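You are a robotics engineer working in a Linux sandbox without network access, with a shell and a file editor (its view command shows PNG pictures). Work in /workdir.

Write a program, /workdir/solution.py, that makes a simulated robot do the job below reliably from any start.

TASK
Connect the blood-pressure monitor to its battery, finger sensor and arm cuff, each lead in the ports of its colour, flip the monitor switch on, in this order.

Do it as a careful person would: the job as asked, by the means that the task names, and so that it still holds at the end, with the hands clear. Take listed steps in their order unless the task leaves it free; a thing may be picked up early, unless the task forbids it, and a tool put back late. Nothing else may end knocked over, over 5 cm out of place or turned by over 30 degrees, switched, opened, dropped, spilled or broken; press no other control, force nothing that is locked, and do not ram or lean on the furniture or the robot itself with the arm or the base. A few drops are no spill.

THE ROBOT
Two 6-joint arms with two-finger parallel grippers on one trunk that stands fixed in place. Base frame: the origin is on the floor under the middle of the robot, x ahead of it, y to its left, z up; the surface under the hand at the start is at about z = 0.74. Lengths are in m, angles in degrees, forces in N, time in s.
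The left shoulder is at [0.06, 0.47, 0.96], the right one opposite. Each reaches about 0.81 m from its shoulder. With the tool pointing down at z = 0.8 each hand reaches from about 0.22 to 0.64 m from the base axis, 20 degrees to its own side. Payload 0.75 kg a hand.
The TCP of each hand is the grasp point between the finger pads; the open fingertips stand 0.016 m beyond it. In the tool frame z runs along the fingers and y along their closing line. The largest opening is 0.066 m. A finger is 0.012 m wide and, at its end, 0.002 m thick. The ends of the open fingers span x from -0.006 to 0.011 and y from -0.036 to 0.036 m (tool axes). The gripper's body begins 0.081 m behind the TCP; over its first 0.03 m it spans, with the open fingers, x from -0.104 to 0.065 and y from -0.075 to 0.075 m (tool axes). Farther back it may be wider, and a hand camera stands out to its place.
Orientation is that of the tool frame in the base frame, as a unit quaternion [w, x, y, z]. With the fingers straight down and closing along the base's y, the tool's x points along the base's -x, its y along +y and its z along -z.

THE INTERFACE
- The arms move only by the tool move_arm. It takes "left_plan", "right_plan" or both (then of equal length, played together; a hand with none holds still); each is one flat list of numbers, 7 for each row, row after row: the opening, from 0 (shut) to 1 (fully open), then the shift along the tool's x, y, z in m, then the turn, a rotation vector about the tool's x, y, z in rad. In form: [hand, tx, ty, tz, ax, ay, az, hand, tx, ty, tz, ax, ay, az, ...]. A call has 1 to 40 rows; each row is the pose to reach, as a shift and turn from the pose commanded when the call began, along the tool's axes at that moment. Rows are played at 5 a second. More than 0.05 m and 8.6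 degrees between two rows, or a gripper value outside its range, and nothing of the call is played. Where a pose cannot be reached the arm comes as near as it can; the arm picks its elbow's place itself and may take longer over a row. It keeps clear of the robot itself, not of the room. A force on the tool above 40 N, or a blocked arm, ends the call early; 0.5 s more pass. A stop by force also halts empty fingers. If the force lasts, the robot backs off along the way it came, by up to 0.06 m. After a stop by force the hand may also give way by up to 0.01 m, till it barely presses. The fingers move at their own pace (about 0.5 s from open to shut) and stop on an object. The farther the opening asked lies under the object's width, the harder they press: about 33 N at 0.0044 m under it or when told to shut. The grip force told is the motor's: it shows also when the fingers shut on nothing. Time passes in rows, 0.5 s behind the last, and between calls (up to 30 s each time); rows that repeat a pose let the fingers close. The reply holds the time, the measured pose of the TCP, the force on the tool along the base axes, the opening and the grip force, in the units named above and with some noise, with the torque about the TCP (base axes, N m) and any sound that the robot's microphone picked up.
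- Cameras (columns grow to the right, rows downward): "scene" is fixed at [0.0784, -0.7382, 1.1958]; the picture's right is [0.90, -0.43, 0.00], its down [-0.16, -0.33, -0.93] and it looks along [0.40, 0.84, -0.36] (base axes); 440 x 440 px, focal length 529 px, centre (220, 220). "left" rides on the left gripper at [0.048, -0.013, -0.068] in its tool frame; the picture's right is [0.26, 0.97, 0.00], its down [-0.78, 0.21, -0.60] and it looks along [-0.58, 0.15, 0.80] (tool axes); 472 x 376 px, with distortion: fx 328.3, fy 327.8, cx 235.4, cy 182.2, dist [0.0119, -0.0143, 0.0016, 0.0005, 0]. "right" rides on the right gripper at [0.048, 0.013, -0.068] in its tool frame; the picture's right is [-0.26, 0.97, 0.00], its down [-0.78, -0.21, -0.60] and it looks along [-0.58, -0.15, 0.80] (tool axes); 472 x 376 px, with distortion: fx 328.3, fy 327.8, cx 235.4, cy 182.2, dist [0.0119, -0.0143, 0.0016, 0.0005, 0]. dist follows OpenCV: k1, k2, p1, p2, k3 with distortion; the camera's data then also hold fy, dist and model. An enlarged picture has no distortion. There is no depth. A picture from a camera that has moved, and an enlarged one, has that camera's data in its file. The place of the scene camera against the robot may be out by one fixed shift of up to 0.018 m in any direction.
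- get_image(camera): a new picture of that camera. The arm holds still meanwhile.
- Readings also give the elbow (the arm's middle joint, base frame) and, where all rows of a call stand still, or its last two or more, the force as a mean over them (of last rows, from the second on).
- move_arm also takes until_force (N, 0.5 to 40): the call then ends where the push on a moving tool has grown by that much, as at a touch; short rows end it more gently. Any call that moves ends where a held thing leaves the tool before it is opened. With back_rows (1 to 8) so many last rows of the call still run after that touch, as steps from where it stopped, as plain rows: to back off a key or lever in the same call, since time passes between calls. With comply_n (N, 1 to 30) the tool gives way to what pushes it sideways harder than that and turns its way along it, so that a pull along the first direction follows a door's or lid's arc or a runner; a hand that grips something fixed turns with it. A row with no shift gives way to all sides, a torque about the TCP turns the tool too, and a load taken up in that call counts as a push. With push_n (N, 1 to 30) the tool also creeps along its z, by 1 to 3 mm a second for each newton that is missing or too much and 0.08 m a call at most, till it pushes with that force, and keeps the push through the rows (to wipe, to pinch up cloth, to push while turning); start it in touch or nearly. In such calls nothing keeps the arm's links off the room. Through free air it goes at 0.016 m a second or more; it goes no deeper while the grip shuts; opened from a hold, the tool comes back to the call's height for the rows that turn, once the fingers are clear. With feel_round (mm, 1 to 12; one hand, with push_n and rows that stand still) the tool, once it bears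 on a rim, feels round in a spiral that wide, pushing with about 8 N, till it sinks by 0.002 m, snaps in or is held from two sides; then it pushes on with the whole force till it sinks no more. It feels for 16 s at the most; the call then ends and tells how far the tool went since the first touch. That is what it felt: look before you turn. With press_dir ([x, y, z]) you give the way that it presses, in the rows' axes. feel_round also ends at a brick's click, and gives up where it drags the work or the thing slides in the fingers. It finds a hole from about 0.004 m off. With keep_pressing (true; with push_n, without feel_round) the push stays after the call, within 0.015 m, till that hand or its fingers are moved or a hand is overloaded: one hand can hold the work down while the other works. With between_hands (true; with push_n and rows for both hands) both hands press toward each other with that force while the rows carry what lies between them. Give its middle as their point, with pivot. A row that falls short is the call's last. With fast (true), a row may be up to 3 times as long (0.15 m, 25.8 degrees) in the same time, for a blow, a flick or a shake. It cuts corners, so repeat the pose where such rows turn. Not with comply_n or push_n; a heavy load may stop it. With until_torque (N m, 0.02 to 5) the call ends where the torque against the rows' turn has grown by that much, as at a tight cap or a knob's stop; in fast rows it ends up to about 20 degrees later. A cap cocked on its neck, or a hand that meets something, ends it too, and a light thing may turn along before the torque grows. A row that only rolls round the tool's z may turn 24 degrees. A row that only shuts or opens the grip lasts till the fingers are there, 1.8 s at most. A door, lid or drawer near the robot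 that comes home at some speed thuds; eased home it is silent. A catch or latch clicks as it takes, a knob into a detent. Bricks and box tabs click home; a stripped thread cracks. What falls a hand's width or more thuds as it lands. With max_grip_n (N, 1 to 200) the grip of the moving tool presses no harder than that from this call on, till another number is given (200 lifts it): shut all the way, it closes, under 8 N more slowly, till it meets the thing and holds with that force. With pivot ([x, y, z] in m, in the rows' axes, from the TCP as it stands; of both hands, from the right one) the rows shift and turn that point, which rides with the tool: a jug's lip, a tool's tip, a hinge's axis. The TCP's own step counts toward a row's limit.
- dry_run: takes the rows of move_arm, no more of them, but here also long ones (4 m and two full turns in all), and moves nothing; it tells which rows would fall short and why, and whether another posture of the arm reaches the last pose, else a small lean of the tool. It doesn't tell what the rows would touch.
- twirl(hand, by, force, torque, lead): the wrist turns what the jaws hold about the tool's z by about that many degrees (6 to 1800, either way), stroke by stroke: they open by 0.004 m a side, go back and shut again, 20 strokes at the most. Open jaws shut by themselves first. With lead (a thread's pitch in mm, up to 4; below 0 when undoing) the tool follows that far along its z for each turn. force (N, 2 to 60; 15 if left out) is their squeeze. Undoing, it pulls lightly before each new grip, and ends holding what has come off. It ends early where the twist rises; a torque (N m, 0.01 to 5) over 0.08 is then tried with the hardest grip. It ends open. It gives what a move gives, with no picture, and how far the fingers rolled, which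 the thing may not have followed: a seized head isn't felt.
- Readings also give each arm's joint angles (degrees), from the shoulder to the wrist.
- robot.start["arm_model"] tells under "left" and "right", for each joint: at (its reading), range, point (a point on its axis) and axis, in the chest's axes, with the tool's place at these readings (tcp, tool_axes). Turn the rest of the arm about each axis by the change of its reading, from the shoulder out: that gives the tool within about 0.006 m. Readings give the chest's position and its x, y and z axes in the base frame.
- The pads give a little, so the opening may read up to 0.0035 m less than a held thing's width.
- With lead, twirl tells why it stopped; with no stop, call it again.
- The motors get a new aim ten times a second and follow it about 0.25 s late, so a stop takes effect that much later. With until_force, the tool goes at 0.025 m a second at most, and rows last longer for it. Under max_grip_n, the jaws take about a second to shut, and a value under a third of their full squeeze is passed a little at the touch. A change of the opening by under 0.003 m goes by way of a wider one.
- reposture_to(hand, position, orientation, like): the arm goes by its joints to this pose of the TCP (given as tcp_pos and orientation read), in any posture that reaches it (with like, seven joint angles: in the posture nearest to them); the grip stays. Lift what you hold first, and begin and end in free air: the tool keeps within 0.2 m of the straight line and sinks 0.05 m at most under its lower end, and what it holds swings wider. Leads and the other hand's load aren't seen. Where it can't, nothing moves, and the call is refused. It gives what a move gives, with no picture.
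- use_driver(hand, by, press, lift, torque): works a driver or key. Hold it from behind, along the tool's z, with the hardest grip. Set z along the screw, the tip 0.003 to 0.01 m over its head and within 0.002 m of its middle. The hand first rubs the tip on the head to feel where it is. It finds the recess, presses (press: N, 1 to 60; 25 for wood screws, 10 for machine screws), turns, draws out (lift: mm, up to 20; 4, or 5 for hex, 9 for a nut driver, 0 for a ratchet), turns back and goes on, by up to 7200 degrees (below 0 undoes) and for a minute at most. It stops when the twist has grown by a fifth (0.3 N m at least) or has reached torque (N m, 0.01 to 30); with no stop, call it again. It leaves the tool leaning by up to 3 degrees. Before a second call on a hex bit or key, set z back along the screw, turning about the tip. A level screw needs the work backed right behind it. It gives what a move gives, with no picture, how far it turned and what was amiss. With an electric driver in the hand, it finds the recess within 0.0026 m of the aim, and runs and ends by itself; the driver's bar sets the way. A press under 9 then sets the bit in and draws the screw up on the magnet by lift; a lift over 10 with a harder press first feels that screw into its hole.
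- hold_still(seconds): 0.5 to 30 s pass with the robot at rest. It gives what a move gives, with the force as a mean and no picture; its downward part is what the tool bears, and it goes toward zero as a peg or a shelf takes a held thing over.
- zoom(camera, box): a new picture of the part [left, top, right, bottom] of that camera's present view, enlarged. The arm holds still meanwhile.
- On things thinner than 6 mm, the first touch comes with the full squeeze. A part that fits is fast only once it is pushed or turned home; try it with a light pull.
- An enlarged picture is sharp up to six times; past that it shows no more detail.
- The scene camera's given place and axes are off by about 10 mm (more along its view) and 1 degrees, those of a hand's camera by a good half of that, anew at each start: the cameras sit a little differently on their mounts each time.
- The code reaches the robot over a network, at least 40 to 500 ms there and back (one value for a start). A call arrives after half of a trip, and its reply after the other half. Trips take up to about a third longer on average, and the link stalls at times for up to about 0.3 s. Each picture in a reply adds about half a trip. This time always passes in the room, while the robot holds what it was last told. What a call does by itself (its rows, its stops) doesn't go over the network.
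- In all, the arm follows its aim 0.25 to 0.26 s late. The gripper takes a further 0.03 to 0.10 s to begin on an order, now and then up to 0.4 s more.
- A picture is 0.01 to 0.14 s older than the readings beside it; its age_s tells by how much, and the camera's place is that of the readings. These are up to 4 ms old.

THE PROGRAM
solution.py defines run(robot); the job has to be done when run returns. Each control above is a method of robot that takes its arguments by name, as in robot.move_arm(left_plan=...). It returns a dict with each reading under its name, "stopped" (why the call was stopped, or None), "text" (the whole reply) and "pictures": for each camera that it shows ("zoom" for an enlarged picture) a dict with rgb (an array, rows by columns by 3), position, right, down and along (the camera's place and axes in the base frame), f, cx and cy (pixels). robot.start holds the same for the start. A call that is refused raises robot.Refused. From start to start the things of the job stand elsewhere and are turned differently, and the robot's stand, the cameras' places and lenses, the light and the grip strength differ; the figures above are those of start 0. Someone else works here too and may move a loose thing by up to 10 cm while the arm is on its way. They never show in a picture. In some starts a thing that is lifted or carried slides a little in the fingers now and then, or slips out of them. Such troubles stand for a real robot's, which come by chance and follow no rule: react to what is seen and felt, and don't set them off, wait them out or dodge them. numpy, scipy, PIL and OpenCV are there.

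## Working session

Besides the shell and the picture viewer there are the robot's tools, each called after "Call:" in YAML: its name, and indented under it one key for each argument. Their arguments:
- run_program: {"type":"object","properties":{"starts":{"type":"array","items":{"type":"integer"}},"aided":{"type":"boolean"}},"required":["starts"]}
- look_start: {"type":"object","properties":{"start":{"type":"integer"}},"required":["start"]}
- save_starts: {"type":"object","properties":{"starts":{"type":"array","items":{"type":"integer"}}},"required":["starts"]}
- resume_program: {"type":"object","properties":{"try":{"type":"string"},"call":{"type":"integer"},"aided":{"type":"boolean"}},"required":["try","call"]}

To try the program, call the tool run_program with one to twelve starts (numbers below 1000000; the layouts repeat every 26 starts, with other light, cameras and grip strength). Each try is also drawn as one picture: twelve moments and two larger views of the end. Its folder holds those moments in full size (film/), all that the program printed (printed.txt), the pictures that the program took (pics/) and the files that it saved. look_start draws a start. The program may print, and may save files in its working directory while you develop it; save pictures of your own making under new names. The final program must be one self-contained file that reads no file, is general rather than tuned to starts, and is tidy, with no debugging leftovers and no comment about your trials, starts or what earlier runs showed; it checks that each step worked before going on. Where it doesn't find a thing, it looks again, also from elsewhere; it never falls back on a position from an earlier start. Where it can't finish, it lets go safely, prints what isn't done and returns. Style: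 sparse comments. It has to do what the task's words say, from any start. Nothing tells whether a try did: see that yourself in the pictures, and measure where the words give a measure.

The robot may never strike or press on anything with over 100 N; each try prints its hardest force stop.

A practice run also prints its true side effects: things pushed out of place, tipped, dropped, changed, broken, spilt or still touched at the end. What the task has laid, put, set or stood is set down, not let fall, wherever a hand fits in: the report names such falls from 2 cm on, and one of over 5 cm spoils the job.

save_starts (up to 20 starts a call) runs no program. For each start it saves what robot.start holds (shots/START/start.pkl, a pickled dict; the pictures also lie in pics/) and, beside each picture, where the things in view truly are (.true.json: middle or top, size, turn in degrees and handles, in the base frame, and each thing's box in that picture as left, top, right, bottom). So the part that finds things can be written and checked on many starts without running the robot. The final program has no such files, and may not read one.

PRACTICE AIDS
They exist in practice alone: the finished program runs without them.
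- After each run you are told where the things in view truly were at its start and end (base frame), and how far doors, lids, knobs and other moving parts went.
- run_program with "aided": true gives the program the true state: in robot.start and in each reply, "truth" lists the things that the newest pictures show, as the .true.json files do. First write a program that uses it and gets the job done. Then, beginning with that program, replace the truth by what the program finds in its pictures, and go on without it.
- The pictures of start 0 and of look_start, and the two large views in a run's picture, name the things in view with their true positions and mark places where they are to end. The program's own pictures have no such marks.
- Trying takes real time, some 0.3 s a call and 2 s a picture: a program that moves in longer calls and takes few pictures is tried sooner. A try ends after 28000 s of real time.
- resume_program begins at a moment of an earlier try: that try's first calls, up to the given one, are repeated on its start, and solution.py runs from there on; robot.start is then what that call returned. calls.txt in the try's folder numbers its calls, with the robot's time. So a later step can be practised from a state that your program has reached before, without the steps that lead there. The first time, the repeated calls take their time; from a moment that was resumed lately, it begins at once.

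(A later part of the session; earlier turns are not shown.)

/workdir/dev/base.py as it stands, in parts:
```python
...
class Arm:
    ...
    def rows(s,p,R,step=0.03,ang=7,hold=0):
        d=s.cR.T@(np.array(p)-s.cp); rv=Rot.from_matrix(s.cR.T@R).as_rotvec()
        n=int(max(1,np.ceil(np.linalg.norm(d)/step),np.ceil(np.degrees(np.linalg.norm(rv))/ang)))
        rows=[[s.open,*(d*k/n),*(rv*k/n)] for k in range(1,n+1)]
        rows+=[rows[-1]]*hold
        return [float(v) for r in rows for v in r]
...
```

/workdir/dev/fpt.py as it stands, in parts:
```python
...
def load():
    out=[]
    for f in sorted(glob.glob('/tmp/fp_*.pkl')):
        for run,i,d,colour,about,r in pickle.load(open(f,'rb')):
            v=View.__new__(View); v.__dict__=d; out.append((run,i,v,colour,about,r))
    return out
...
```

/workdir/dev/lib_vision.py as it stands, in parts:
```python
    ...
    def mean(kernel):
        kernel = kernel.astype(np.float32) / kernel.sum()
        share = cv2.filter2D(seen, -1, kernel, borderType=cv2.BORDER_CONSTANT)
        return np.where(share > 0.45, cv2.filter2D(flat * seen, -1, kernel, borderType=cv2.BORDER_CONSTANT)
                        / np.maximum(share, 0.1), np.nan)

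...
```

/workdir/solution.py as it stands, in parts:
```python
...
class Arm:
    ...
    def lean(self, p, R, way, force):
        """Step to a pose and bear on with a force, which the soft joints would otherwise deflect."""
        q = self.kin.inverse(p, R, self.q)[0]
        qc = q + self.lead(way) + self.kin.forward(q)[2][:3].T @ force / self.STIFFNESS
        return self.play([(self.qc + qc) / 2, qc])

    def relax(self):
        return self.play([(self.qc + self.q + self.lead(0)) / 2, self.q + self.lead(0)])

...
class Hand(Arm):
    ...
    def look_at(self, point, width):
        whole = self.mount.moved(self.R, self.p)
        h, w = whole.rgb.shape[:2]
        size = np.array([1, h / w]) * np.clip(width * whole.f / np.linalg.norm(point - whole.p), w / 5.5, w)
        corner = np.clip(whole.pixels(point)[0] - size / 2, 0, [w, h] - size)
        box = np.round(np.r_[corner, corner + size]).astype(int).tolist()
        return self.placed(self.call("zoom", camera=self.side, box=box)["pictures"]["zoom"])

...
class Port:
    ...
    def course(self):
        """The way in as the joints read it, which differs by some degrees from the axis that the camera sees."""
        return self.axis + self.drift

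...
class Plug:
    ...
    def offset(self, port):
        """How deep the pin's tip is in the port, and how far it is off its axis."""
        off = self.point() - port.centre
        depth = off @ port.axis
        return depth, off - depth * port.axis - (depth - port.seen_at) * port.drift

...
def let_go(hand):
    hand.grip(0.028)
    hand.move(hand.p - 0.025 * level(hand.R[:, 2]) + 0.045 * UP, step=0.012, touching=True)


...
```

Call:
run_program:
  starts: [200,201,202,203,204,205,206,207,208,209,210,211]
  aided: false

```text
start 200: the program ran to its end; ended at 497 s after 459 calls; force stops 0; side effects: none; picture: runs/047_start200/film.png
truly, at the start (base frame, m): orange lead middle [0.304, 0.089, 0.743]; orange plug middle [0.439, 0.045, 0.747], turned -120.0 degrees; orange plug middle [0.409, -0.007, 0.747], turned -120.0 degrees; black lead middle [0.277, 0.27, 0.743]; black plug middle [0.408, 0.251, 0.747], turned -111.0 degrees; black plug middle [0.386, 0.195, 0.747], turned -111.0 degrees; blue lead middle [0.277, -0.253, 0.743]; blue plug middle [0.369, -0.154, 0.746], turned -56.0 degrees; blue plug middle [0.402, -0.203, 0.746], turned -56.0 degrees; monitor switch middle [0.57, -0.014, 0.915], turned to -10.0 degrees (shut -10.0, open 10.0); blood-pressure monitor middle [0.6, 0.07, 0.843], turned -90.0 degrees; battery pack middle [0.565, 0.291, 0.808], turned -84.0 degrees; finger sensor middle [0.585, -0.128, 0.798], turned -90.0 degrees; arm cuff middle [0.581, -0.284, 0.854], turned -94.0 degrees; float dome middle [0.425, 0.46, 0.757], turned 90.0 degrees
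truly, at the end (base frame, m): orange lead middle [0.408, -0.099, 0.763]; orange plug middle [0.531, 0.07, 0.785], turned -90.0 degrees; orange plug middle [0.512, -0.28, 0.785], turned -94.0 degrees; black lead middle [0.376, 0.205, 0.759]; black plug middle [0.486, 0.281, 0.785], turned -83.0 degrees; black plug middle [0.52, 0.145, 0.784], turned -89.0 degrees; blue lead middle [0.385, -0.067, 0.76]; blue plug middle [0.523, -0.005, 0.785], turned -90.0 degrees; blue plug middle [0.507, -0.128, 0.785], turned -90.0 degrees; monitor switch middle [0.57, -0.016, 0.915], turned to 10.0 degrees (shut -10.0, open 10.0); arm cuff middle [0.581, -0.284, 0.854], turned -94.0 degrees; battery pack middle [0.565, 0.291, 0.808], turned -83.0 degrees; float dome middle [0.425, 0.46, 0.757], turned 90.0 degrees; finger sensor middle [0.585, -0.128, 0.798], turned -90.0 degrees; blood-pressure monitor middle [0.6, 0.07, 0.843], turned -90.0 degrees; filter cover middle [0.52, 0.48, 0.752], turned 90.0 degrees
truly, parts that move: monitor switch turns from -10 (shut) to 10 (open) degrees: -10 at the start, -10 to 10 on the way, 10 at the end

start 201: the program ran to its end; ended at 549 s after 479 calls; force stops 0; side effects: none; picture: runs/047_start201/film.png
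truly, at the start (base frame, m): orange lead middle [0.281, 0.083, 0.743]; orange plug middle [0.422, 0.064, 0.747], turned -110.0 degrees; orange plug middle [0.402, 0.008, 0.747], turned -110.0 degrees; black lead middle [0.297, 0.225, 0.743]; black plug middle [0.428, 0.21, 0.747], turned -109.0 degrees; black plug middle [0.408, 0.154, 0.747], turned -109.0 degrees; blue lead middle [0.271, -0.245, 0.743]; blue plug middle [0.372, -0.155, 0.746], turned -61.0 degrees; blue plug middle [0.401, -0.208, 0.746], turned -61.0 degrees; monitor switch middle [0.552, -0.01, 0.915], turned to -10.0 degrees (shut -10.0, open 10.0); arm cuff middle [0.566, -0.282, 0.854], turned -98.0 degrees; finger sensor middle [0.572, -0.114, 0.798], turned -81.0 degrees; blood-pressure monitor middle [0.578, 0.076, 0.843], turned -88.0 degrees
truly, at the end (base frame, m): orange lead middle [0.389, -0.094, 0.761]; orange plug middle [0.509, 0.073, 0.785], turned -87.0 degrees; orange plug middle [0.498, -0.273, 0.785], turned -98.0 degrees; black lead middle [0.372, 0.208, 0.759]; black plug middle [0.502, 0.289, 0.785], turned -84.0 degrees; black plug middle [0.496, 0.147, 0.785], turned -88.0 degrees; blue lead middle [0.371, -0.074, 0.759]; blue plug middle [0.504, -0.002, 0.785], turned -88.0 degrees; blue plug middle [0.496, -0.125, 0.785], turned -82.0 degrees; monitor switch middle [0.552, -0.011, 0.915], turned to 10.0 degrees (shut -10.0, open 10.0); arm cuff middle [0.566, -0.282, 0.854], turned -98.0 degrees; float dome middle [0.425, 0.46, 0.757], turned 90.0 degrees; battery pack middle [0.581, 0.296, 0.808], turned -85.0 degrees; control knob middle [0.335, 0.515, 0.749], turned 90.0 degrees; finger sensor middle [0.573, -0.114, 0.798], turned -82.0 degrees; blood-pressure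 monitor middle [0.578, 0.076, 0.843], turned -88.0 degrees
truly, parts that move: monitor switch turns from -10 (shut) to 10 (open) degrees: -10 at the start, -10 to 10 on the way, 10 at the end

start 202: the program ran to its end; ended at 788 s after 519 calls; force stops 0; side effects: none; picture: runs/047_start202/film.png
truly, at the start (base frame, m): orange lead middle [0.304, -0.08, 0.743]; orange plug middle [0.405, 0.021, 0.747], turned -57.0 degrees; orange plug middle [0.437, -0.03, 0.747], turned -57.0 degrees; black lead middle [0.276, 0.145, 0.743]; black plug middle [0.393, 0.207, 0.747], turned -75.0 degrees; black plug middle [0.409, 0.149, 0.747], turned -75.0 degrees; blue lead middle [0.279, -0.248, 0.743]; blue plug middle [0.411, -0.222, 0.746], turned -91.0 degrees; blue plug middle [0.41, -0.281, 0.746], turned -91.0 degrees; monitor switch middle [0.547, -0.026, 0.915], turned to -10.0 degrees (shut -10.0, open 10.0); blood-pressure monitor middle [0.584, 0.055, 0.843], turned -95.0 degrees; battery pack middle [0.6, 0.28, 0.808], turned -90.0 degrees; finger sensor middle [0.583, -0.139, 0.798], turned -87.0 degrees; arm cuff middle [0.6, -0.28, 0.854], turned -90.0 degrees
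truly, at the end (base frame, m): orange lead middle [0.41, -0.109, 0.763]; orange plug middle [0.516, 0.061, 0.785], turned -95.0 degrees; orange plug middle [0.531, -0.28, 0.785], turned -90.0 degrees; black lead middle [0.388, 0.207, 0.759]; black plug middle [0.521, 0.279, 0.785], turned -88.0 degrees; black plug middle [0.511, 0.137, 0.785], turned -94.0 degrees; blue lead middle [0.374, -0.083, 0.759]; blue plug middle [0.501, -0.013, 0.785], turned -94.0 degrees; blue plug middle [0.506, -0.144, 0.785], turned -87.0 degrees; monitor switch middle [0.547, -0.027, 0.915], turned to 10.0 degrees (shut -10.0, open 10.0); float dome middle [0.425, 0.46, 0.757], turned 90.0 degrees; arm cuff middle [0.6, -0.28, 0.854], turned -90.0 degrees; control knob middle [0.335, 0.515, 0.749], turned 90.0 degrees; finger sensor middle [0.583, -0.139, 0.798], turned -87.0 degrees; battery pack middle [0.6, 0.28, 0.808], turned -90.0 degrees; blood-pressure monitor middle [0.584, 0.055, 0.843], turned -95.0 degrees
truly, parts that move: monitor switch turns from -10 (shut) to 10 (open) degrees: -10 at the start, -10 to 10 on the way, 10 at the end

start 203: the program ran to its end; ended at 630 s after 577 calls; force stops 0; side effects: none; picture: runs/047_start203/film.png
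truly, at the start (base frame, m): orange lead middle [0.29, 0.112, 0.745]; orange plug middle [0.414, 0.099, 0.748], turned -113.0 degrees; orange plug middle [0.427, 0.029, 0.747], turned -110.0 degrees; black lead middle [0.301, 0.193, 0.743]; black plug middle [0.432, 0.21, 0.747], turned -96.0 degrees; black plug middle [0.426, 0.15, 0.747], turned -96.0 degrees; blue lead middle [0.266, -0.21, 0.743]; blue plug middle [0.361, -0.114, 0.746], turned -58.0 degrees; blue plug middle [0.393, -0.165, 0.746], turned -58.0 degrees; monitor switch middle [0.562, -0.013, 0.915], turned to -10.0 degrees (shut -10.0, open 10.0); finger sensor middle [0.57, -0.116, 0.798], turned -92.0 degrees; arm cuff middle [0.583, -0.289, 0.854], turned -89.0 degrees; blood-pressure monitor middle [0.588, 0.072, 0.843], turned -87.0 degrees
truly, at the end (base frame, m): orange lead middle [0.406, -0.109, 0.766]; orange plug middle [0.519, 0.069, 0.785], turned -87.0 degrees; orange plug middle [0.514, -0.29, 0.785], turned -89.0 degrees; black lead middle [0.385, 0.205, 0.759]; black plug middle [0.52, 0.279, 0.785], turned -88.0 degrees; black plug middle [0.505, 0.143, 0.785], turned -87.0 degrees; blue lead middle [0.374, -0.058, 0.761]; blue plug middle [0.515, -0.006, 0.785], turned -87.0 degrees; monitor switch middle [0.562, -0.015, 0.915], turned to 10.0 degrees (shut -10.0, open 10.0); arm cuff middle [0.583, -0.289, 0.854], turned -89.0 degrees; finger sensor middle [0.57, -0.116, 0.798], turned -92.0 degrees; battery pack middle [0.6, 0.28, 0.808], turned -90.0 degrees; blood-pressure monitor middle [0.588, 0.072, 0.843], turned -87.0 degrees
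truly, parts that move: monitor switch turns from -10 (shut) to 10 (open) degrees: -10 at the start, -10 to 10 on the way, 10 at the end

start 204: the program ran to its end; ended at 612 s after 490 calls; force stops 0; side effects: none; picture: runs/047_start204/film.png
truly, at the start (base frame, m): orange lead middle [0.266, -0.023, 0.744]; orange plug middle [0.391, 0.023, 0.747], turned -87.0 degrees; orange plug middle [0.414, -0.038, 0.747], turned -82.0 degrees; black lead middle [0.269, 0.114, 0.745]; black plug middle [0.383, 0.18, 0.747], turned -72.0 degrees; black plug middle [0.401, 0.121, 0.747], turned -73.0 degrees; blue lead middle [0.294, -0.235, 0.743]; blue plug middle [0.411, -0.169, 0.746], turned -74.0 degrees; blue plug middle [0.428, -0.227, 0.746], turned -74.0 degrees; monitor switch middle [0.57, -0.014, 0.915], turned to -10.0 degrees (shut -10.0, open 10.0); blood-pressure monitor middle [0.6, 0.07, 0.843], turned -90.0 degrees; finger sensor middle [0.528, -0.108, 0.798], turned -91.0 degrees; battery pack middle [0.574, 0.264, 0.808], turned -87.0 degrees
truly, at the end (base frame, m): orange lead middle [0.421, -0.09, 0.775]; orange plug middle [0.531, 0.07, 0.785], turned -90.0 degrees; orange plug middle [0.528, -0.281, 0.785], turned -90.0 degrees; black lead middle [0.405, 0.139, 0.765]; black plug middle [0.493, 0.26, 0.785], turned -87.0 degrees; black plug middle [0.521, 0.145, 0.785], turned -89.0 degrees; blue lead middle [0.359, -0.039, 0.761]; blue plug middle [0.522, -0.005, 0.785], turned -90.0 degrees; blue plug middle [0.452, -0.107, 0.785], turned -91.0 degrees; monitor switch middle [0.57, -0.016, 0.915], turned to 10.0 degrees (shut -10.0, open 10.0); finger sensor middle [0.529, -0.108, 0.798], turned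 -91.0 degrees; battery pack middle [0.574, 0.264, 0.808], turned -87.0 degrees; arm cuff middle [0.597, -0.281, 0.854], turned -90.0 degrees; blood-pressure monitor middle [0.6, 0.07, 0.843], turned -90.0 degrees
truly, parts that move: monitor switch turns from -10 (shut) to 10 (open) degrees: -10 at the start, -10 to 10 on the way, 10 at the end

start 205: the program ran to its end; ended at 578 s after 497 calls; force stops 0; side effects: none; picture: runs/047_start205/film.png
truly, at the start (base frame, m): orange lead middle [0.307, -0.055, 0.743]; orange plug middle [0.449, -0.046, 0.747], turned -99.0 degrees; orange plug middle [0.44, -0.105, 0.747], turned -99.0 degrees; black lead middle [0.269, 0.185, 0.743]; black plug middle [0.399, 0.205, 0.747], turned -94.0 degrees; black plug middle [0.395, 0.145, 0.747], turned -94.0 degrees; blue lead middle [0.277, -0.247, 0.743]; blue plug middle [0.379, -0.159, 0.746], turned -62.0 degrees; blue plug middle [0.407, -0.212, 0.746], turned -62.0 degrees; monitor switch middle [0.544, -0.011, 0.915], turned to -10.0 degrees (shut -10.0, open 10.0); arm cuff middle [0.583, -0.277, 0.854], turned -89.0 degrees; blood-pressure monitor middle [0.576, 0.073, 0.843], turned -92.0 degrees; finger sensor middle [0.589, -0.117, 0.798], turned -95.0 degrees; battery pack middle [0.588, 0.287, 0.808], turned -86.0 degrees; float dome middle [0.425, 0.46, 0.757], turned 90.0 degrees
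truly, at the end (base frame, m): orange lead middle [0.4, -0.1, 0.762]; orange plug middle [0.507, 0.075, 0.785], turned -92.0 degrees; orange plug middle [0.513, -0.278, 0.785], turned -89.0 degrees; black lead middle [0.376, 0.21, 0.76]; black plug middle [0.509, 0.281, 0.785], turned -85.0 degrees; black plug middle [0.5, 0.15, 0.785], turned -92.0 degrees; blue lead middle [0.374, -0.059, 0.761]; blue plug middle [0.496, 0.0, 0.785], turned -92.0 degrees; blue plug middle [0.513, -0.111, 0.785], turned -95.0 degrees; monitor switch middle [0.544, -0.012, 0.915], turned to 10.0 degrees (shut -10.0, open 10.0); arm cuff middle [0.583, -0.277, 0.854], turned -89.0 degrees; float dome middle [0.425, 0.46, 0.757], turned 90.0 degrees; battery pack middle [0.588, 0.287, 0.808], turned -86.0 degrees; control knob middle [0.335, 0.515, 0.749], turned 90.0 degrees; blood-pressure monitor middle [0.576, 0.073, 0.843], turned -92.0 degrees; finger sensor middle [0.59, -0.118, 0.798], turned -95.0 degrees
truly, parts that move: monitor switch turns from -10 (shut) to 10 (open) degrees: -10 at the start, -10 to 10 on the way, 10 at the end

start 206: the program ran to its end; ended at 730 s after 508 calls; force stops 0; side effects: none; picture: runs/047_start206/film.png
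truly, at the start (base frame, m): orange lead middle [0.337, -0.043, 0.743]; orange plug middle [0.475, -0.01, 0.747], turned -88.0 degrees; orange plug middle [0.477, -0.069, 0.747], turned -88.0 degrees; black lead middle [0.326, 0.189, 0.743]; black plug middle [0.451, 0.23, 0.747], turned -85.0 degrees; black plug middle [0.457, 0.17, 0.747], turned -85.0 degrees; blue lead middle [0.287, -0.171, 0.743]; blue plug middle [0.411, -0.12, 0.746], turned -80.0 degrees; blue plug middle [0.421, -0.179, 0.746], turned -80.0 degrees; monitor switch middle [0.57, -0.014, 0.915], turned to -10.0 degrees (shut -10.0, open 10.0); blood-pressure monitor middle [0.6, 0.07, 0.843], turned -90.0 degrees; battery pack middle [0.584, 0.294, 0.808], turned -80.0 degrees; arm cuff middle [0.6, -0.28, 0.854], turned -90.0 degrees; finger sensor middle [0.599, -0.131, 0.798], turned -88.0 degrees; float dome middle [0.425, 0.46, 0.757], turned 90.0 degrees
truly, at the end (base frame, m): orange lead middle [0.419, -0.104, 0.762]; orange plug middle [0.531, 0.07, 0.785], turned -90.0 degrees; orange plug middle [0.531, -0.28, 0.785], turned -91.0 degrees; black lead middle [0.385, 0.205, 0.759]; black plug middle [0.506, 0.28, 0.785], turned -79.0 degrees; black plug middle [0.52, 0.145, 0.785], turned -90.0 degrees; blue lead middle [0.393, -0.077, 0.76]; blue plug middle [0.522, -0.005, 0.785], turned -90.0 degrees; blue plug middle [0.522, -0.134, 0.785], turned -88.0 degrees; monitor switch middle [0.57, -0.016, 0.915], turned to 10.0 degrees (shut -10.0, open 10.0); float dome middle [0.425, 0.46, 0.757], turned 90.0 degrees; arm cuff middle [0.6, -0.28, 0.854], turned -90.0 degrees; battery pack middle [0.584, 0.294, 0.808], turned -80.0 degrees; control knob middle [0.335, 0.515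, 0.749], turned 90.0 degrees; finger sensor middle [0.599, -0.131, 0.798], turned -88.0 degrees; blood-pressure monitor middle [0.6, 0.07, 0.843], turned -90.0 degrees
truly, parts that move: monitor switch turns from -10 (shut) to 10 (open) degrees: -10 at the start, -10 to 10 on the way, 10 at the end

start 207: the program ran to its end; ended at 587 s after 494 calls; force stops 0; side effects: none; picture: runs/047_start207/film.png
truly, at the start (base frame, m): orange lead middle [0.305, 0.063, 0.743]; orange plug middle [0.447, 0.044, 0.747], turned -109.0 degrees; orange plug middle [0.426, -0.012, 0.747], turned -110.0 degrees; black lead middle [0.347, 0.163, 0.744]; black plug middle [0.476, 0.193, 0.747], turned -89.0 degrees; black plug middle [0.478, 0.134, 0.747], turned -91.0 degrees; blue lead middle [0.302, -0.222, 0.743]; blue plug middle [0.432, -0.187, 0.746], turned -88.0 degrees; blue plug middle [0.435, -0.247, 0.746], turned -88.0 degrees; monitor switch middle [0.57, -0.014, 0.915], turned to -10.0 degrees (shut -10.0, open 10.0); blood-pressure monitor middle [0.6, 0.07, 0.843], turned -90.0 degrees; arm cuff middle [0.57, -0.274, 0.854], turned -84.0 degrees
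truly, at the end (base frame, m): orange lead middle [0.407, -0.103, 0.762]; orange plug middle [0.531, 0.07, 0.785], turned -90.0 degrees; orange plug middle [0.501, -0.281, 0.785], turned -84.0 degrees; black lead middle [0.378, 0.186, 0.76]; black plug middle [0.487, 0.276, 0.785], turned -75.0 degrees; black plug middle [0.521, 0.145, 0.785], turned -90.0 degrees; blue lead middle [0.392, -0.069, 0.761]; blue plug middle [0.522, -0.005, 0.785], turned -90.0 degrees; blue plug middle [0.522, -0.125, 0.785], turned -90.0 degrees; monitor switch middle [0.57, -0.016, 0.915], turned to 10.0 degrees (shut -10.0, open 10.0); arm cuff middle [0.57, -0.274, 0.854], turned -84.0 degrees; battery pack middle [0.564, 0.295, 0.808], turned -76.0 degrees; float dome middle [0.425, 0.46, 0.757], turned 90.0 degrees; control knob middle [0.335, 0.515, 0.749], turned 90.0 degrees; finger sensor middle [0.6, -0.125, 0.798], turned -90.0 degrees; blood-pressure monitor middle [0.6, 0.07, 0.843], turned -90.0 degrees
truly, parts that move: monitor switch turns from -10 (shut) to 10 (open) degrees: -10 at the start, -10 to 10 on the way, 10 at the end

start 208: the program ran to its end; ended at 771 s after 591 calls; force stops 0; side effects: none; picture: runs/047_start208/film.png
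truly, at the start (base frame, m): orange lead middle [0.326, 0.118, 0.748]; orange plug middle [0.47, 0.099, 0.747], turned -110.0 degrees; orange plug middle [0.449, 0.042, 0.747], turned -110.0 degrees; black lead middle [0.262, 0.1, 0.743]; black plug middle [0.348, 0.201, 0.747], turned -54.0 degrees; black plug middle [0.384, 0.152, 0.747], turned -54.0 degrees; blue lead middle [0.319, -0.26, 0.743]; blue plug middle [0.448, -0.22, 0.746], turned -85.0 degrees; blue plug middle [0.453, -0.28, 0.746], turned -85.0 degrees; monitor switch middle [0.57, -0.014, 0.915], turned to -10.0 degrees (shut -10.0, open 10.0); blood-pressure monitor middle [0.6, 0.07, 0.843], turned -90.0 degrees; finger sensor middle [0.555, -0.122, 0.798], turned -105.0 degrees; battery pack middle [0.571, 0.289, 0.808], turned -79.0 degrees; arm cuff middle [0.593, -0.279, 0.854], turned -91.0 degrees
truly, at the end (base frame, m): orange lead middle [0.413, -0.099, 0.77]; orange plug middle [0.531, 0.07, 0.785], turned -90.0 degrees; orange plug middle [0.524, -0.278, 0.785], turned -91.0 degrees; black lead middle [0.381, 0.185, 0.759]; black plug middle [0.493, 0.272, 0.785], turned -77.0 degrees; black plug middle [0.52, 0.145, 0.784], turned -90.0 degrees; blue lead middle [0.372, -0.035, 0.763]; blue plug middle [0.522, -0.005, 0.785], turned -90.0 degrees; blue plug middle [0.48, -0.102, 0.785], turned -105.0 degrees; monitor switch middle [0.57, -0.016, 0.915], turned to 10.0 degrees (shut -10.0, open 10.0); arm cuff middle [0.593, -0.279, 0.854], turned -91.0 degrees; finger sensor middle [0.555, -0.122, 0.798], turned -105.0 degrees; battery pack middle [0.571, 0.289, 0.808], turned -79.0 degrees; blood-pressure monitor middle [0.6, 0.07, 0.843], turned -90.0 degrees; filter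 cover middle [0.52, 0.48, 0.752], turned 90.0 degrees
truly, parts that move: monitor switch turns from -10 (shut) to 10 (open) degrees: -10 at the start, -10 to 10 on the way, 10 at the end

start 209: the program ran to its end; ended at 545 s after 461 calls; force stops 0; side effects: none; picture: runs/047_start209/film.png
truly, at the start (base frame, m): orange lead middle [0.331, -0.112, 0.743]; orange plug middle [0.425, -0.005, 0.747], turned -53.0 degrees; orange plug middle [0.461, -0.053, 0.747], turned -53.0 degrees; black lead middle [0.333, 0.148, 0.743]; black plug middle [0.42, 0.248, 0.747], turned -54.0 degrees; black plug middle [0.455, 0.199, 0.747], turned -54.0 degrees; blue lead middle [0.312, -0.318, 0.743]; blue plug middle [0.411, -0.227, 0.746], turned -61.0 degrees; blue plug middle [0.441, -0.279, 0.746], turned -61.0 degrees; monitor switch middle [0.57, -0.014, 0.915], turned to -10.0 degrees (shut -10.0, open 10.0); arm cuff middle [0.584, -0.283, 0.854], turned -102.0 degrees; blood-pressure monitor middle [0.6, 0.07, 0.843], turned -90.0 degrees; finger sensor middle [0.579, -0.116, 0.798], turned -85.0 degrees; battery pack middle [0.585, 0.264, 0.808], turned -89.0 degrees; float dome middle [0.425, 0.46, 0.757], turned 90.0 degrees
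truly, at the end (base frame, m): orange lead middle [0.406, -0.089, 0.762]; orange plug middle [0.531, 0.07, 0.785], turned -90.0 degrees; orange plug middle [0.516, -0.269, 0.785], turned -102.0 degrees; black lead middle [0.385, 0.193, 0.759]; black plug middle [0.506, 0.262, 0.785], turned -88.0 degrees; black plug middle [0.519, 0.145, 0.785], turned -90.0 degrees; blue lead middle [0.383, -0.067, 0.76]; blue plug middle [0.523, -0.005, 0.785], turned -90.0 degrees; blue plug middle [0.501, -0.123, 0.785], turned -85.0 degrees; monitor switch middle [0.57, -0.016, 0.915], turned to 10.0 degrees (shut -10.0, open 10.0); arm cuff middle [0.584, -0.283, 0.854], turned -102.0 degrees; battery pack middle [0.585, 0.264, 0.808], turned -89.0 degrees; finger sensor middle [0.579, -0.116, 0.798], turned -85.0 degrees; blood-pressure monitor middle [0.6, 0.07, 0.843], turned -90.0 degrees
truly, parts that move: monitor switch turns from -10 (shut) to 10 (open) degrees: -10 at the start, -10 to 10 on the way, 10 at the end

start 210: the program ran to its end; ended at 774 s after 566 calls; force stops 0; side effects: none; picture: runs/047_start210/film.png
truly, at the start (base frame, m): orange lead middle [0.299, 0.127, 0.744]; orange plug middle [0.438, 0.095, 0.747], turned -114.0 degrees; orange plug middle [0.414, 0.04, 0.747], turned -116.0 degrees; black lead middle [0.326, 0.233, 0.744]; black plug middle [0.46, 0.226, 0.747], turned -103.0 degrees; black plug middle [0.44, 0.169, 0.747], turned -109.0 degrees; blue lead middle [0.28, -0.209, 0.743]; blue plug middle [0.376, -0.115, 0.746], turned -59.0 degrees; blue plug middle [0.407, -0.167, 0.746], turned -59.0 degrees; monitor switch middle [0.556, -0.02, 0.915], turned to -10.0 degrees (shut -10.0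, open 10.0); finger sensor middle [0.546, -0.134, 0.798], turned -91.0 degrees; blood-pressure monitor middle [0.585, 0.065, 0.843], turned -89.0 degrees; arm cuff middle [0.568, -0.283, 0.854], turned -95.0 degrees; battery pack middle [0.58, 0.28, 0.808], turned -80.0 degrees; float dome middle [0.425, 0.46, 0.757], turned 90.0 degrees
truly, at the end (base frame, m): orange lead middle [0.399, -0.084, 0.764]; orange plug middle [0.516, 0.063, 0.785], turned -89.0 degrees; orange plug middle [0.499, -0.277, 0.785], turned -95.0 degrees; black lead middle [0.396, 0.143, 0.76]; black plug middle [0.502, 0.265, 0.784], turned -79.0 degrees; black plug middle [0.504, 0.138, 0.785], turned -88.0 degrees; blue lead middle [0.359, -0.065, 0.759]; blue plug middle [0.509, -0.012, 0.785], turned -89.0 degrees; blue plug middle [0.468, -0.133, 0.785], turned -91.0 degrees; monitor switch middle [0.556, -0.021, 0.915], turned to 10.0 degrees (shut -10.0, open 10.0); arm cuff middle [0.568, -0.283, 0.854], turned -95.0 degrees; finger sensor middle [0.546, -0.134, 0.798], turned -91.0 degrees; battery pack middle [0.58, 0.28, 0.808], turned -80.0 degrees; blood-pressure monitor middle [0.585, 0.065, 0.843], turned -89.0 degrees
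truly, parts that move: monitor switch turns from -10 (shut) to 10 (open) degrees: -10 at the start, -10 to 10 on the way, 10 at the end

start 211: the program ran to its end; ended at 745 s after 584 calls; force stops 0; side effects: none; picture: runs/047_start211/film.png
truly, at the start (base frame, m): orange lead middle [0.323, -0.069, 0.744]; orange plug middle [0.462, -0.033, 0.747], turned -88.0 degrees; orange plug middle [0.462, -0.093, 0.747], turned -85.0 degrees; black lead middle [0.338, 0.148, 0.743]; black plug middle [0.468, 0.17, 0.747], turned -94.0 degrees; black plug middle [0.464, 0.11, 0.747], turned -94.0 degrees; blue lead middle [0.326, -0.195, 0.744]; blue plug middle [0.449, -0.248, 0.746], turned -126.0 degrees; blue plug middle [0.414, -0.297, 0.746], turned -125.0 degrees; monitor switch middle [0.551, -0.02, 0.915], turned to -10.0 degrees (shut -10.0, open 10.0); blood-pressure monitor middle [0.585, 0.063, 0.843], turned -93.0 degrees; arm cuff middle [0.587, -0.279, 0.854], turned -94.0 degrees; finger sensor middle [0.6, -0.125, 0.798], turned -90.0 degrees; battery pack middle [0.6, 0.28, 0.808], turned -90.0 degrees
truly, at the end (base frame, m): orange lead middle [0.403, -0.098, 0.76]; orange plug middle [0.516, 0.067, 0.785], turned -93.0 degrees; orange plug middle [0.518, -0.274, 0.785], turned -95.0 degrees; black lead middle [0.387, 0.209, 0.759]; black plug middle [0.521, 0.28, 0.785], turned -89.0 degrees; black plug middle [0.51, 0.142, 0.784], turned -93.0 degrees; blue lead middle [0.384, -0.075, 0.759]; blue plug middle [0.504, -0.008, 0.785], turned -93.0 degrees; blue plug middle [0.522, -0.125, 0.785], turned -90.0 degrees; monitor switch middle [0.551, -0.021, 0.915], turned to 10.0 degrees (shut -10.0,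 open 10.0); arm cuff middle [0.587, -0.279, 0.854], turned -94.0 degrees; float dome middle [0.425, 0.46, 0.757], turned 90.0 degrees; control knob middle [0.335, 0.515, 0.749], turned 90.0 degrees; battery pack middle [0.6, 0.28, 0.808], turned -90.0 degrees; blood-pressure monitor middle [0.586, 0.063, 0.843], turned -93.0 degrees; finger sensor middle [0.6, -0.125, 0.798], turned -90.0 degrees
truly, parts that move: monitor switch turns from -10 (shut) to 10 (open) degrees: -10 at the start, -10 to 10 on the way, 10 at the end
```

```bash
cd /workdir; cmp solution.py dev/final_v11.py && echo same; ls runs/047_start203 runs/047_start203/film; ls runs/047_start203/pics | tail -12; for d in runs/047*; do echo "$d printed=$(wc -c < $d/printed.txt) snaps=$(grep -c snap $d/calls.txt)"; done; tail -4 runs/047_start203/calls.txt | cut -c1-200
python3 - <<'E'
import pickle,numpy as np
log=pickle.load(open('/workdir/runs/045_start173/rec.pkl','rb'))['log']; last=None
for i,(n,kw,r) in enumerate(log):
    if isinstance(r,str): continue
    if 'heard' in r['text']: print(i+1,[l for l in r['text'].split('\n') if l.startswith('heard')])
    if r['pictures']:
        for t in r['truth']:
            if t['name']=='blue plug' and t['centre'][0]>.495 and t['centre'][1]>-.05:
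                s=(t['centre'],t['yaw'],t['tilt'])
                if s!=last: print(i+1,s)
                last=s
E
```

```text
same
runs/047_start203:
calls.txt
film
film.png
pics
printed.txt
solution.py

runs/047_start203/film:
00_0s.png
01_23s.png
02_64s.png
03_90s.png
04_116s.png
05_163s.png
06_203s.png
07_282s.png
08_350s.png
09_432s.png
10_595s.png
11_630s.png
609_zoom.json
609_zoom.png
610_right.json
610_right.png
612_zoom.json
612_zoom.png
615_zoom.json
615_zoom.png
616_right.json
616_right.png
625_zoom.json
625_zoom.png
runs/047_start200 printed=0 snaps=0
runs/047_start201 printed=0 snaps=0
runs/047_start202 printed=0 snaps=0
runs/047_start203 printed=0 snaps=0
runs/047_start204 printed=0 snaps=0
runs/047_start205 printed=0 snaps=0
runs/047_start206 printed=0 snaps=0
runs/047_start207 printed=0 snaps=0
runs/047_start208 printed=0 snaps=0
runs/047_start209 printed=0 snaps=0
runs/047_start210 printed=0 snaps=0
runs/047_start211 printed=0 snaps=0
574 626.2 s move_arm
575 627.6 s move_arm
576 627.7 s zoom
577 630.5 s move_arm
83 ['heard: snap']
149 ['heard: snap']
311 ['heard: snap']
319 ([0.504, -0.003, 0.785], -95.0, 90)
379 ['heard: snap']
421 ([0.504, -0.003, 0.785], -94.0, 90)
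451 ['heard: snap']
524 ['heard: snap']
541 ['heard: click']
```

View /workdir/runs/047_start203/film.png

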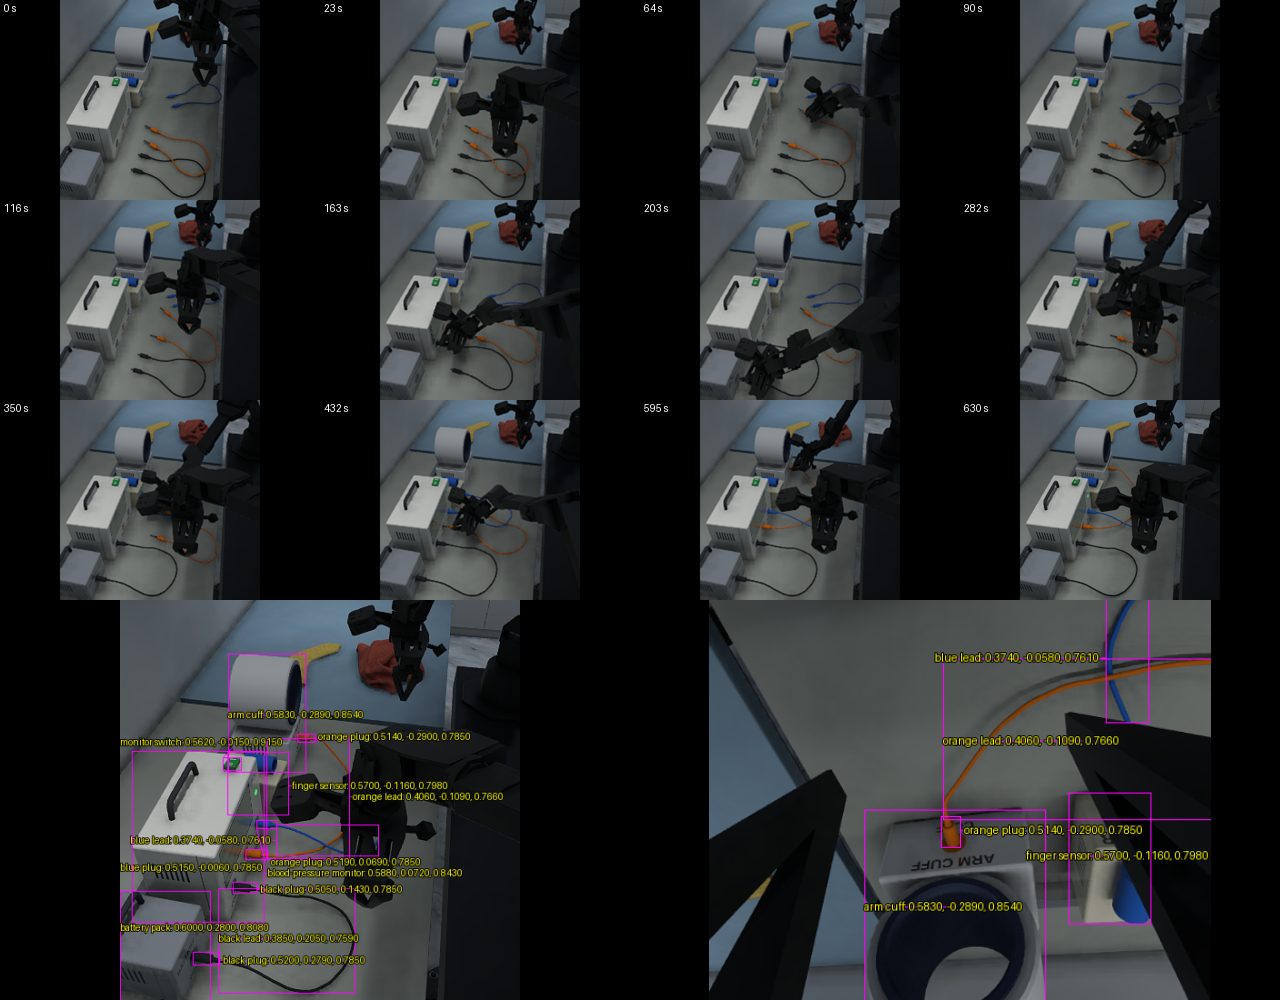

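```bash
cd /workdir/dev; python3 - <<'E'
import cv2,glob,numpy as np
fs=sorted(glob.glob('/workdir/runs/047_start203/pics/*_right.png'))[-6:]
ims=[cv2.putText(cv2.resize(cv2.imread(f),None,fx=.9,fy=.9),f[-13:-4],(5,15),0,.5,(0,255,255)) for f in fs]
cv2.imwrite('m.png',np.vstack([np.hstack(ims[:3]),np.hstack(ims[3:])]))
E
cat > gap.py <<'E'
"""distance of each seated plug from its device's middle, along the device's axis"""
import sys,pickle,glob,numpy as np,os,collections
D=collections.defaultdict(list)
for d in sorted(glob.glob('/workdir/runs/'+sys.argv[1])):
    log=pickle.load(open(d+'/rec.pkl','rb'))['log']; P={}; V={}
    for n,kw,r in log[-40:]:
        if not isinstance(r,str) and r['pictures']:
            for t in r.get('truth',[]):
                c=np.array(t['centre']); k=t['name'][:3]
                if t['name'].endswith('plug'):
                    if c[2]>.78: P[k,bool(c[1]>{'bla':.21,'blu':-.06,'ora':-.1}[k])]=c
                else: V[t['name']]=c,np.radians(t['yaw']+90)
    for (k,l),c in P.items():
        dev={('bla',1):'battery pack',('blu',0):'finger sensor',('ora',0):'arm cuff'}.get((k,l),'blood-pressure monitor')
        if dev not in V: continue
        o,a=V[dev]; u=(o-c)[:2]
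        if dev[0]=='b' and dev[1]=='l':
            m=np.array([V['monitor switch'][0][:2]]); s=np.sqrt(max(u@u-(0.075 if k!='ora' else 0)**2,0))
        else: s=np.linalg.norm(u)
        D[k,dev[:7]].append((round(s*1e3,1),os.path.basename(d)[9:]))
for k,v in sorted(D.items()): v.sort(); print(k,len(v),[float(x[0]) for x in v[::max(len(v)//8,1)]],[(float(a),b) for a,b in v[-3:]])
E
python3 gap.py "04[45]*"; awk '$1>=296 && $1<=313' ../runs/045_start173/notes.txt | cut -c1-130
```

```text
296 held [  3.7  -0.  -11.4] 43.5 51 0.0 11.6
296 track [ 0.   0.1 -0.1] 0.23 [-0.  -0.7 -2.2]
296   feed -1.1 [-0.   0.1  0.6] 0.0 [-11.5 -17.4   5.8]
297   feed -0.8 [-0.   0.2  0.8] 0.5 [ -8.5 -12.2   5. ]
298   feed 0.1 [-0.  -0.5 -0.3] 0.3 [-11.9 -15.9   6.1]
299   feed 0.7 [-0.  -0.1 -0.1] 0.5 [-11.5 -16.6   6.7]
300   feed 1.7 [ 0.   0.1 -0.1] 0.2 [-13.6 -19.4   7.1]
301   feed 2.3 [ 0.   0.1 -0.1] 0.4 [-14.5 -20.    6.3]
302   feed 2.7 [ 0.   0.2 -0.1] 0.7 [-15.5 -21.4   7.3]
303   feed 3.4 [ 0.   0.3 -0. ] 0.7 [-16.2 -21.4   7.9]
304   feed 3.8 [ 0.   0.3 -0. ] 1.0 [-13.9 -19.5   7.1]
305   feed 4.2 [-0.  -0.2  0.1] 1.2 [-10.7 -14.2   6.6]
306   push 2 5.5 [-0.  -0.2 -0.1] [-15.2 -17.6   6.9] 
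307   push 3 6.5 [-0.  -0.2 -0.2] [-16.8 -16.6   7.9] 
308   push 5 7.5 [ 0.  -0.  -0.2] [-15.9 -12.8   5.6] 
309   push 6 7.9 [-0.  -0.3 -0.3] [-22.8 -21.6   7.4] 
310   push 9 8.2 [-0.  -0.3 -0.3] [-20.2 -14.8   6.8] 
311   push 11 11.0 [-0.  -0.1 -0.4] [-20.7 -17.7   6.8] heard: snapTraceback (most recent call last):
  File "/workdir/dev/gap.py", line 12, in <module>
    else: V[t['name']]=c,np.radians(t['yaw']+90)
                                    ~^^^^^^^
KeyError: 'yaw'
```

View /workdir/dev/m.png

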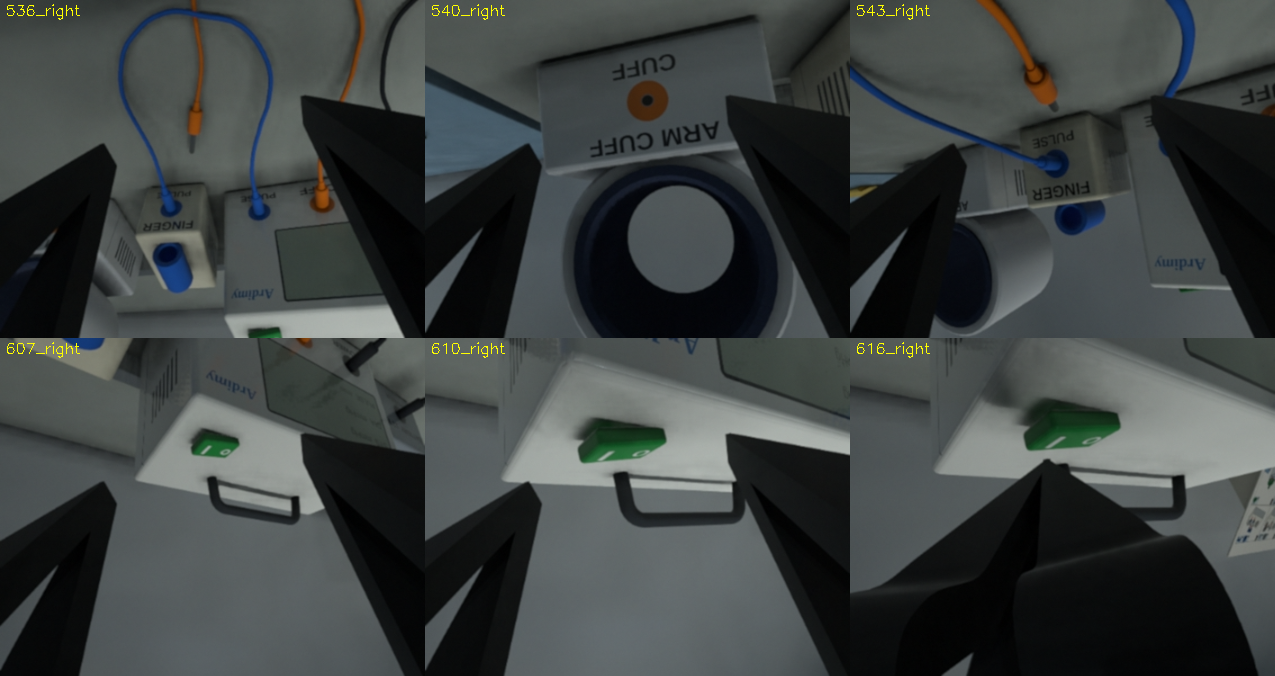

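```bash
cd /workdir/dev; sed -i "s/else: V\[t\['name'\]\]=c,np.radians(t\['yaw'\]+90)/else: V[t['name']]=c,0/" gap.py; python3 gap.py "04[45]*"; cat hook.sh; cat > hz.py <<'E'
def HOOK(n):
    plug,port,way=n['Plug'],n['Port'],n['way']; hand=plug.hand
    def show(tag):
        hand.look_at(hand.p,0.06)
        print(tag,round(plug.offset(port)[0]*1e3,1),[(t['name'],t['centre']) for t in REC.truth if t['name'] in('blue plug','blood-pressure monitor')],hand.force,hand.heard)
    show('at snap')
    for f in (9,11,13):
        hand.lean(hand.p+0.0015*port.course(),hand.R,way,f*port.course()); show(f)
    hand.relax(); show('relaxed'); let_go(hand); show('gone')
E
sh hook.sh 045_start173 311 hz.py; tail -3 ../solution.py
```

```text
('bla', 'battery') 24 [79.0, 79.0, 79.2, 79.2, 79.3, 80.0, 80.2, 80.6] [(80.6, '148'), (81.0, '177'), (81.3, '166')]
('bla', 'blood-p') 24 [78.5, 79.0, 79.0, 79.0, 79.2, 79.6, 80.0, 80.1] [(80.1, '166'), (80.1, '176'), (80.3, '177')]
('blu', 'blood-p') 24 [75.7, 76.6, 77.0, 77.0, 77.1, 77.8, 78.0, 78.1] [(78.1, '179'), (78.7, '176'), (80.0, '144')]
('blu', 'finger ') 24 [76.3, 77.0, 77.1, 77.1, 77.3, 78.0, 78.1, 78.2] [(78.2, '144'), (78.3, '157'), (78.5, '116')]
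('ora', 'arm cuf') 24 [69.0, 69.1, 69.3, 69.4, 69.5, 69.9, 70.0, 70.0] [(70.0, '49'), (70.2, '115'), (70.5, '144')]
('ora', 'blood-p') 24 [69.0, 69.0, 69.0, 69.0, 69.1, 69.1, 69.3, 70.0] [(70.0, '166'), (70.1, '107'), (70.3, '43')]
# usage: hook.sh RUN N hookfile   (old run's own code + fresh rec.py + hook)
cd /workdir; sed '/^# ---- dev only ----/,$d' runs/$1/solution.py > solution.py; cat dev/rec.py dev/$3 >> solution.py; echo "REPLAY=('$1',$2)" >> solution.py; python3 -m py_compile solution.py
        hand.lean(hand.p+0.0015*port.course(),hand.R,way,f*port.course()); show(f)
    hand.relax(); show('relaxed'); let_go(hand); show('gone')
REPLAY=('045_start173',311)
```

Call:
resume_program:
  try: "045_start173"
  call: 311
  aided: true

```text
start 173: the program ran to its end; ended at 393 s after 12 calls; force stops 0; side effects: none; picture: runs/048_start173/film.png
truly, at the start (base frame, m): orange lead middle [0.321, 0.015, 0.743]; orange plug middle [0.462, 0.035, 0.747], turned -94.0 degrees; orange plug middle [0.458, -0.025, 0.747], turned -94.0 degrees; black lead middle [0.262, 0.184, 0.743]; black plug middle [0.388, 0.225, 0.747], turned -85.0 degrees; black plug middle [0.393, 0.166, 0.747], turned -85.0 degrees; blue lead middle [0.32, -0.244, 0.743]; blue plug middle [0.44, -0.183, 0.746], turned -76.0 degrees; blue plug middle [0.454, -0.241, 0.746], turned -76.0 degrees; monitor switch middle [0.552, -0.016, 0.915], turned to -10.0 degrees (shut -10.0, open 10.0); blood-pressure monitor middle [0.588, 0.065, 0.843], turned -94.0 degrees; battery pack middle [0.558, 0.282, 0.808], turned -92.0 degrees; finger sensor middle [0.586, -0.126, 0.798], turned -93.0 degrees; arm cuff middle [0.581, -0.287, 0.854], turned -103.0 degrees
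truly, at the end (base frame, m): orange lead middle [0.276, 0.022, 0.743]; orange plug middle [0.421, 0.078, 0.747], turned -82.0 degrees; orange plug middle [0.411, -0.048, 0.748], turned -102.0 degrees; black lead middle [0.369, 0.215, 0.759]; black plug middle [0.478, 0.284, 0.785], turned -90.0 degrees; black plug middle [0.515, 0.146, 0.785], turned -94.0 degrees; blue lead middle [0.348, -0.074, 0.754]; blue plug middle [0.506, -0.003, 0.785], turned -95.0 degrees; blue plug middle [0.431, -0.225, 0.747], turned -130.0 degrees; monitor switch middle [0.552, -0.016, 0.915], turned to -10.0 degrees (shut -10.0, open 10.0); blood-pressure monitor middle [0.588, 0.066, 0.843], turned -94.0 degrees; finger sensor middle [0.586, -0.126, 0.798], turned -93.0 degrees; arm cuff middle [0.581, -0.287, 0.854], turned -103.0 degrees; battery pack middle [0.558, 0.282, 0.808], turned -92.0 degrees; float dome middle [0.425, 0.46, 0.757], turned 90.0 degrees; control knob middle [0.335, 0.515, 0.749], turned 90.0 degrees
truly, parts that move: monitor switch turns from -10 (shut) to 10 (open) degrees: -10 at the start, -10 to -10 on the way, -10 at the end
at snap 11.0 [('blue plug', [0.506, -0.003, 0.785]), ('blue plug', [0.431, -0.225, 0.747]), ('blood-pressure monitor', [0.588, 0.066, 0.843])] [-20.7 -17.7   6.8] heard: snap
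9 13.0 [('blue plug', [0.506, -0.003, 0.785]), ('blue plug', [0.431, -0.225, 0.747]), ('blood-pressure monitor', [0.588, 0.066, 0.843])] [-18.5  -6.9   8.2] heard: snap
11 13.1 [('blue plug', [0.506, -0.003, 0.785]), ('blue plug', [0.431, -0.225, 0.747]), ('blood-pressure monitor', [0.588, 0.066, 0.843])] [-24.1 -12.5   8.6] heard: snap
13 13.2 [('blue plug', [0.506, -0.003, 0.785]), ('blue plug', [0.431, -0.225, 0.747]), ('blood-pressure monitor', [0.588, 0.066, 0.843])] [-29.1 -16.3   9.7] heard: snap
relaxed 12.6 [('blue plug', [0.506, -0.003, 0.785]), ('blue plug', [0.431, -0.225, 0.747]), ('blood-pressure monitor', [0.588, 0.066, 0.843])] [-1.7 -1.6 -0.1] heard: snap
gone -13.3 [('blue plug', [0.506, -0.003, 0.785]), ('blue plug', [0.431, -0.225, 0.747]), ('blood-pressure monitor', [0.588, 0.066, 0.843])] [10.7 15.8 -8. ] heard: snap
```

```bash
cd /workdir/dev; cat > gap2.py <<'E'
"""gap of each plug (mm from flush) at its first sight after the snap and at its last"""
import sys,pickle,glob,numpy as np,os,collections
FL={'bla':79,'blu':77,'ora':69}; rows=collections.defaultdict(list)
for d in sorted(glob.glob('/workdir/runs/'+sys.argv[1])):
    log=pickle.load(open(d+'/rec.pkl','rb'))['log']; V={}; S=collections.defaultdict(list); snaps=0; seen={}
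    for i,(n,kw,r) in enumerate(log):
        if isinstance(r,str): continue
        snaps+='heard: snap' in r['text']
        if not r['pictures'] or min(r.get('left_finger_gap',1),r.get('right_finger_gap',1))<.02: continue
        for t in r['truth']:
            if not t['name'].endswith('plug'): V[t['name']]=np.array(t['centre'])
        for t in r['truth']:
            c=np.array(t['centre']); k=t['name'][:3]
            if t['name'].endswith('plug') and c[2]>.78:
                l=bool(c[1]>{'bla':.21,'blu':-.06,'ora':-.1}[k]); dev={('bla',1):'battery pack',('blu',0):'finger sensor',('ora',0):'arm cuff'}.get((k,l),'blood-pressure monitor')
                u=(V[dev]-c)[:2]; S[k,dev[:5]].append(np.sqrt(u@u-(.075**2 if dev[1]=='l' and k!='ora' else 0))*1e3-FL[k])
    for k,v in S.items(): rows[k].append((v[0],v[-1]))
for k,v in sorted(rows.items()):
    v=np.array(v); print(k,len(v),'first mean %.2f max %.1f | last mean %.2f max %.1f | later change max %.1f'%(v[:,0].mean(),v[:,0].max(),v[:,1].mean(),v[:,1].max(),(v[:,1]-v[:,0]).max()))
E
python3 gap2.py "04[45]*"; grep -n "def seat" -A16 main.py
```

```text
('bla', 'batte') 24 first mean 73.44 max 104.4 | last mean 0.68 max 2.3 | later change max -54.0
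('bla', 'blood') 24 first mean 68.31 max 155.6 | last mean 0.35 max 1.3 | later change max -38.5
('blu', 'blood') 24 first mean 62.31 max 72.5 | last mean 0.36 max 3.0 | later change max -34.8
('blu', 'finge') 24 first mean 101.57 max 175.7 | last mean 0.46 max 1.5 | later change max -48.8
('ora', 'arm c') 24 first mean 121.12 max 165.5 | last mean 0.55 max 1.5 | later change max -78.5
('ora', 'blood') 24 first mean 77.68 max 82.1 | last mean 0.27 max 1.3 | later change max -59.9
294:    def seat(self, port, way):
295-        hand, slid = self.hand, 0.0
296-        for stroke in range(3):
297-            if (stroke or port.light) and "snap" not in hand.heard:
298-                self.straighten(port)
299-            # Bearing down on the pin keeps a light device from sliding away.
300-            self.press(port, way, 5, 16.5 + 2.5 * stroke, self.pin + 0.005, down=4.0 * port.light)
301-            hand.relax()
302-            if "snap" not in hand.heard and slid < 0.02:
303-                slid += self.gauge(port)
304-                port.light |= slid > 0.004 and self.pin < 0.02
305-            if "snap" in hand.heard or slid > 0.02:
306-                break
307-        return "snap" in hand.heard
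308-
309-    def gauge(self, port):
310-        """Follow a port that has given way under the push; gives how far it went."""
```

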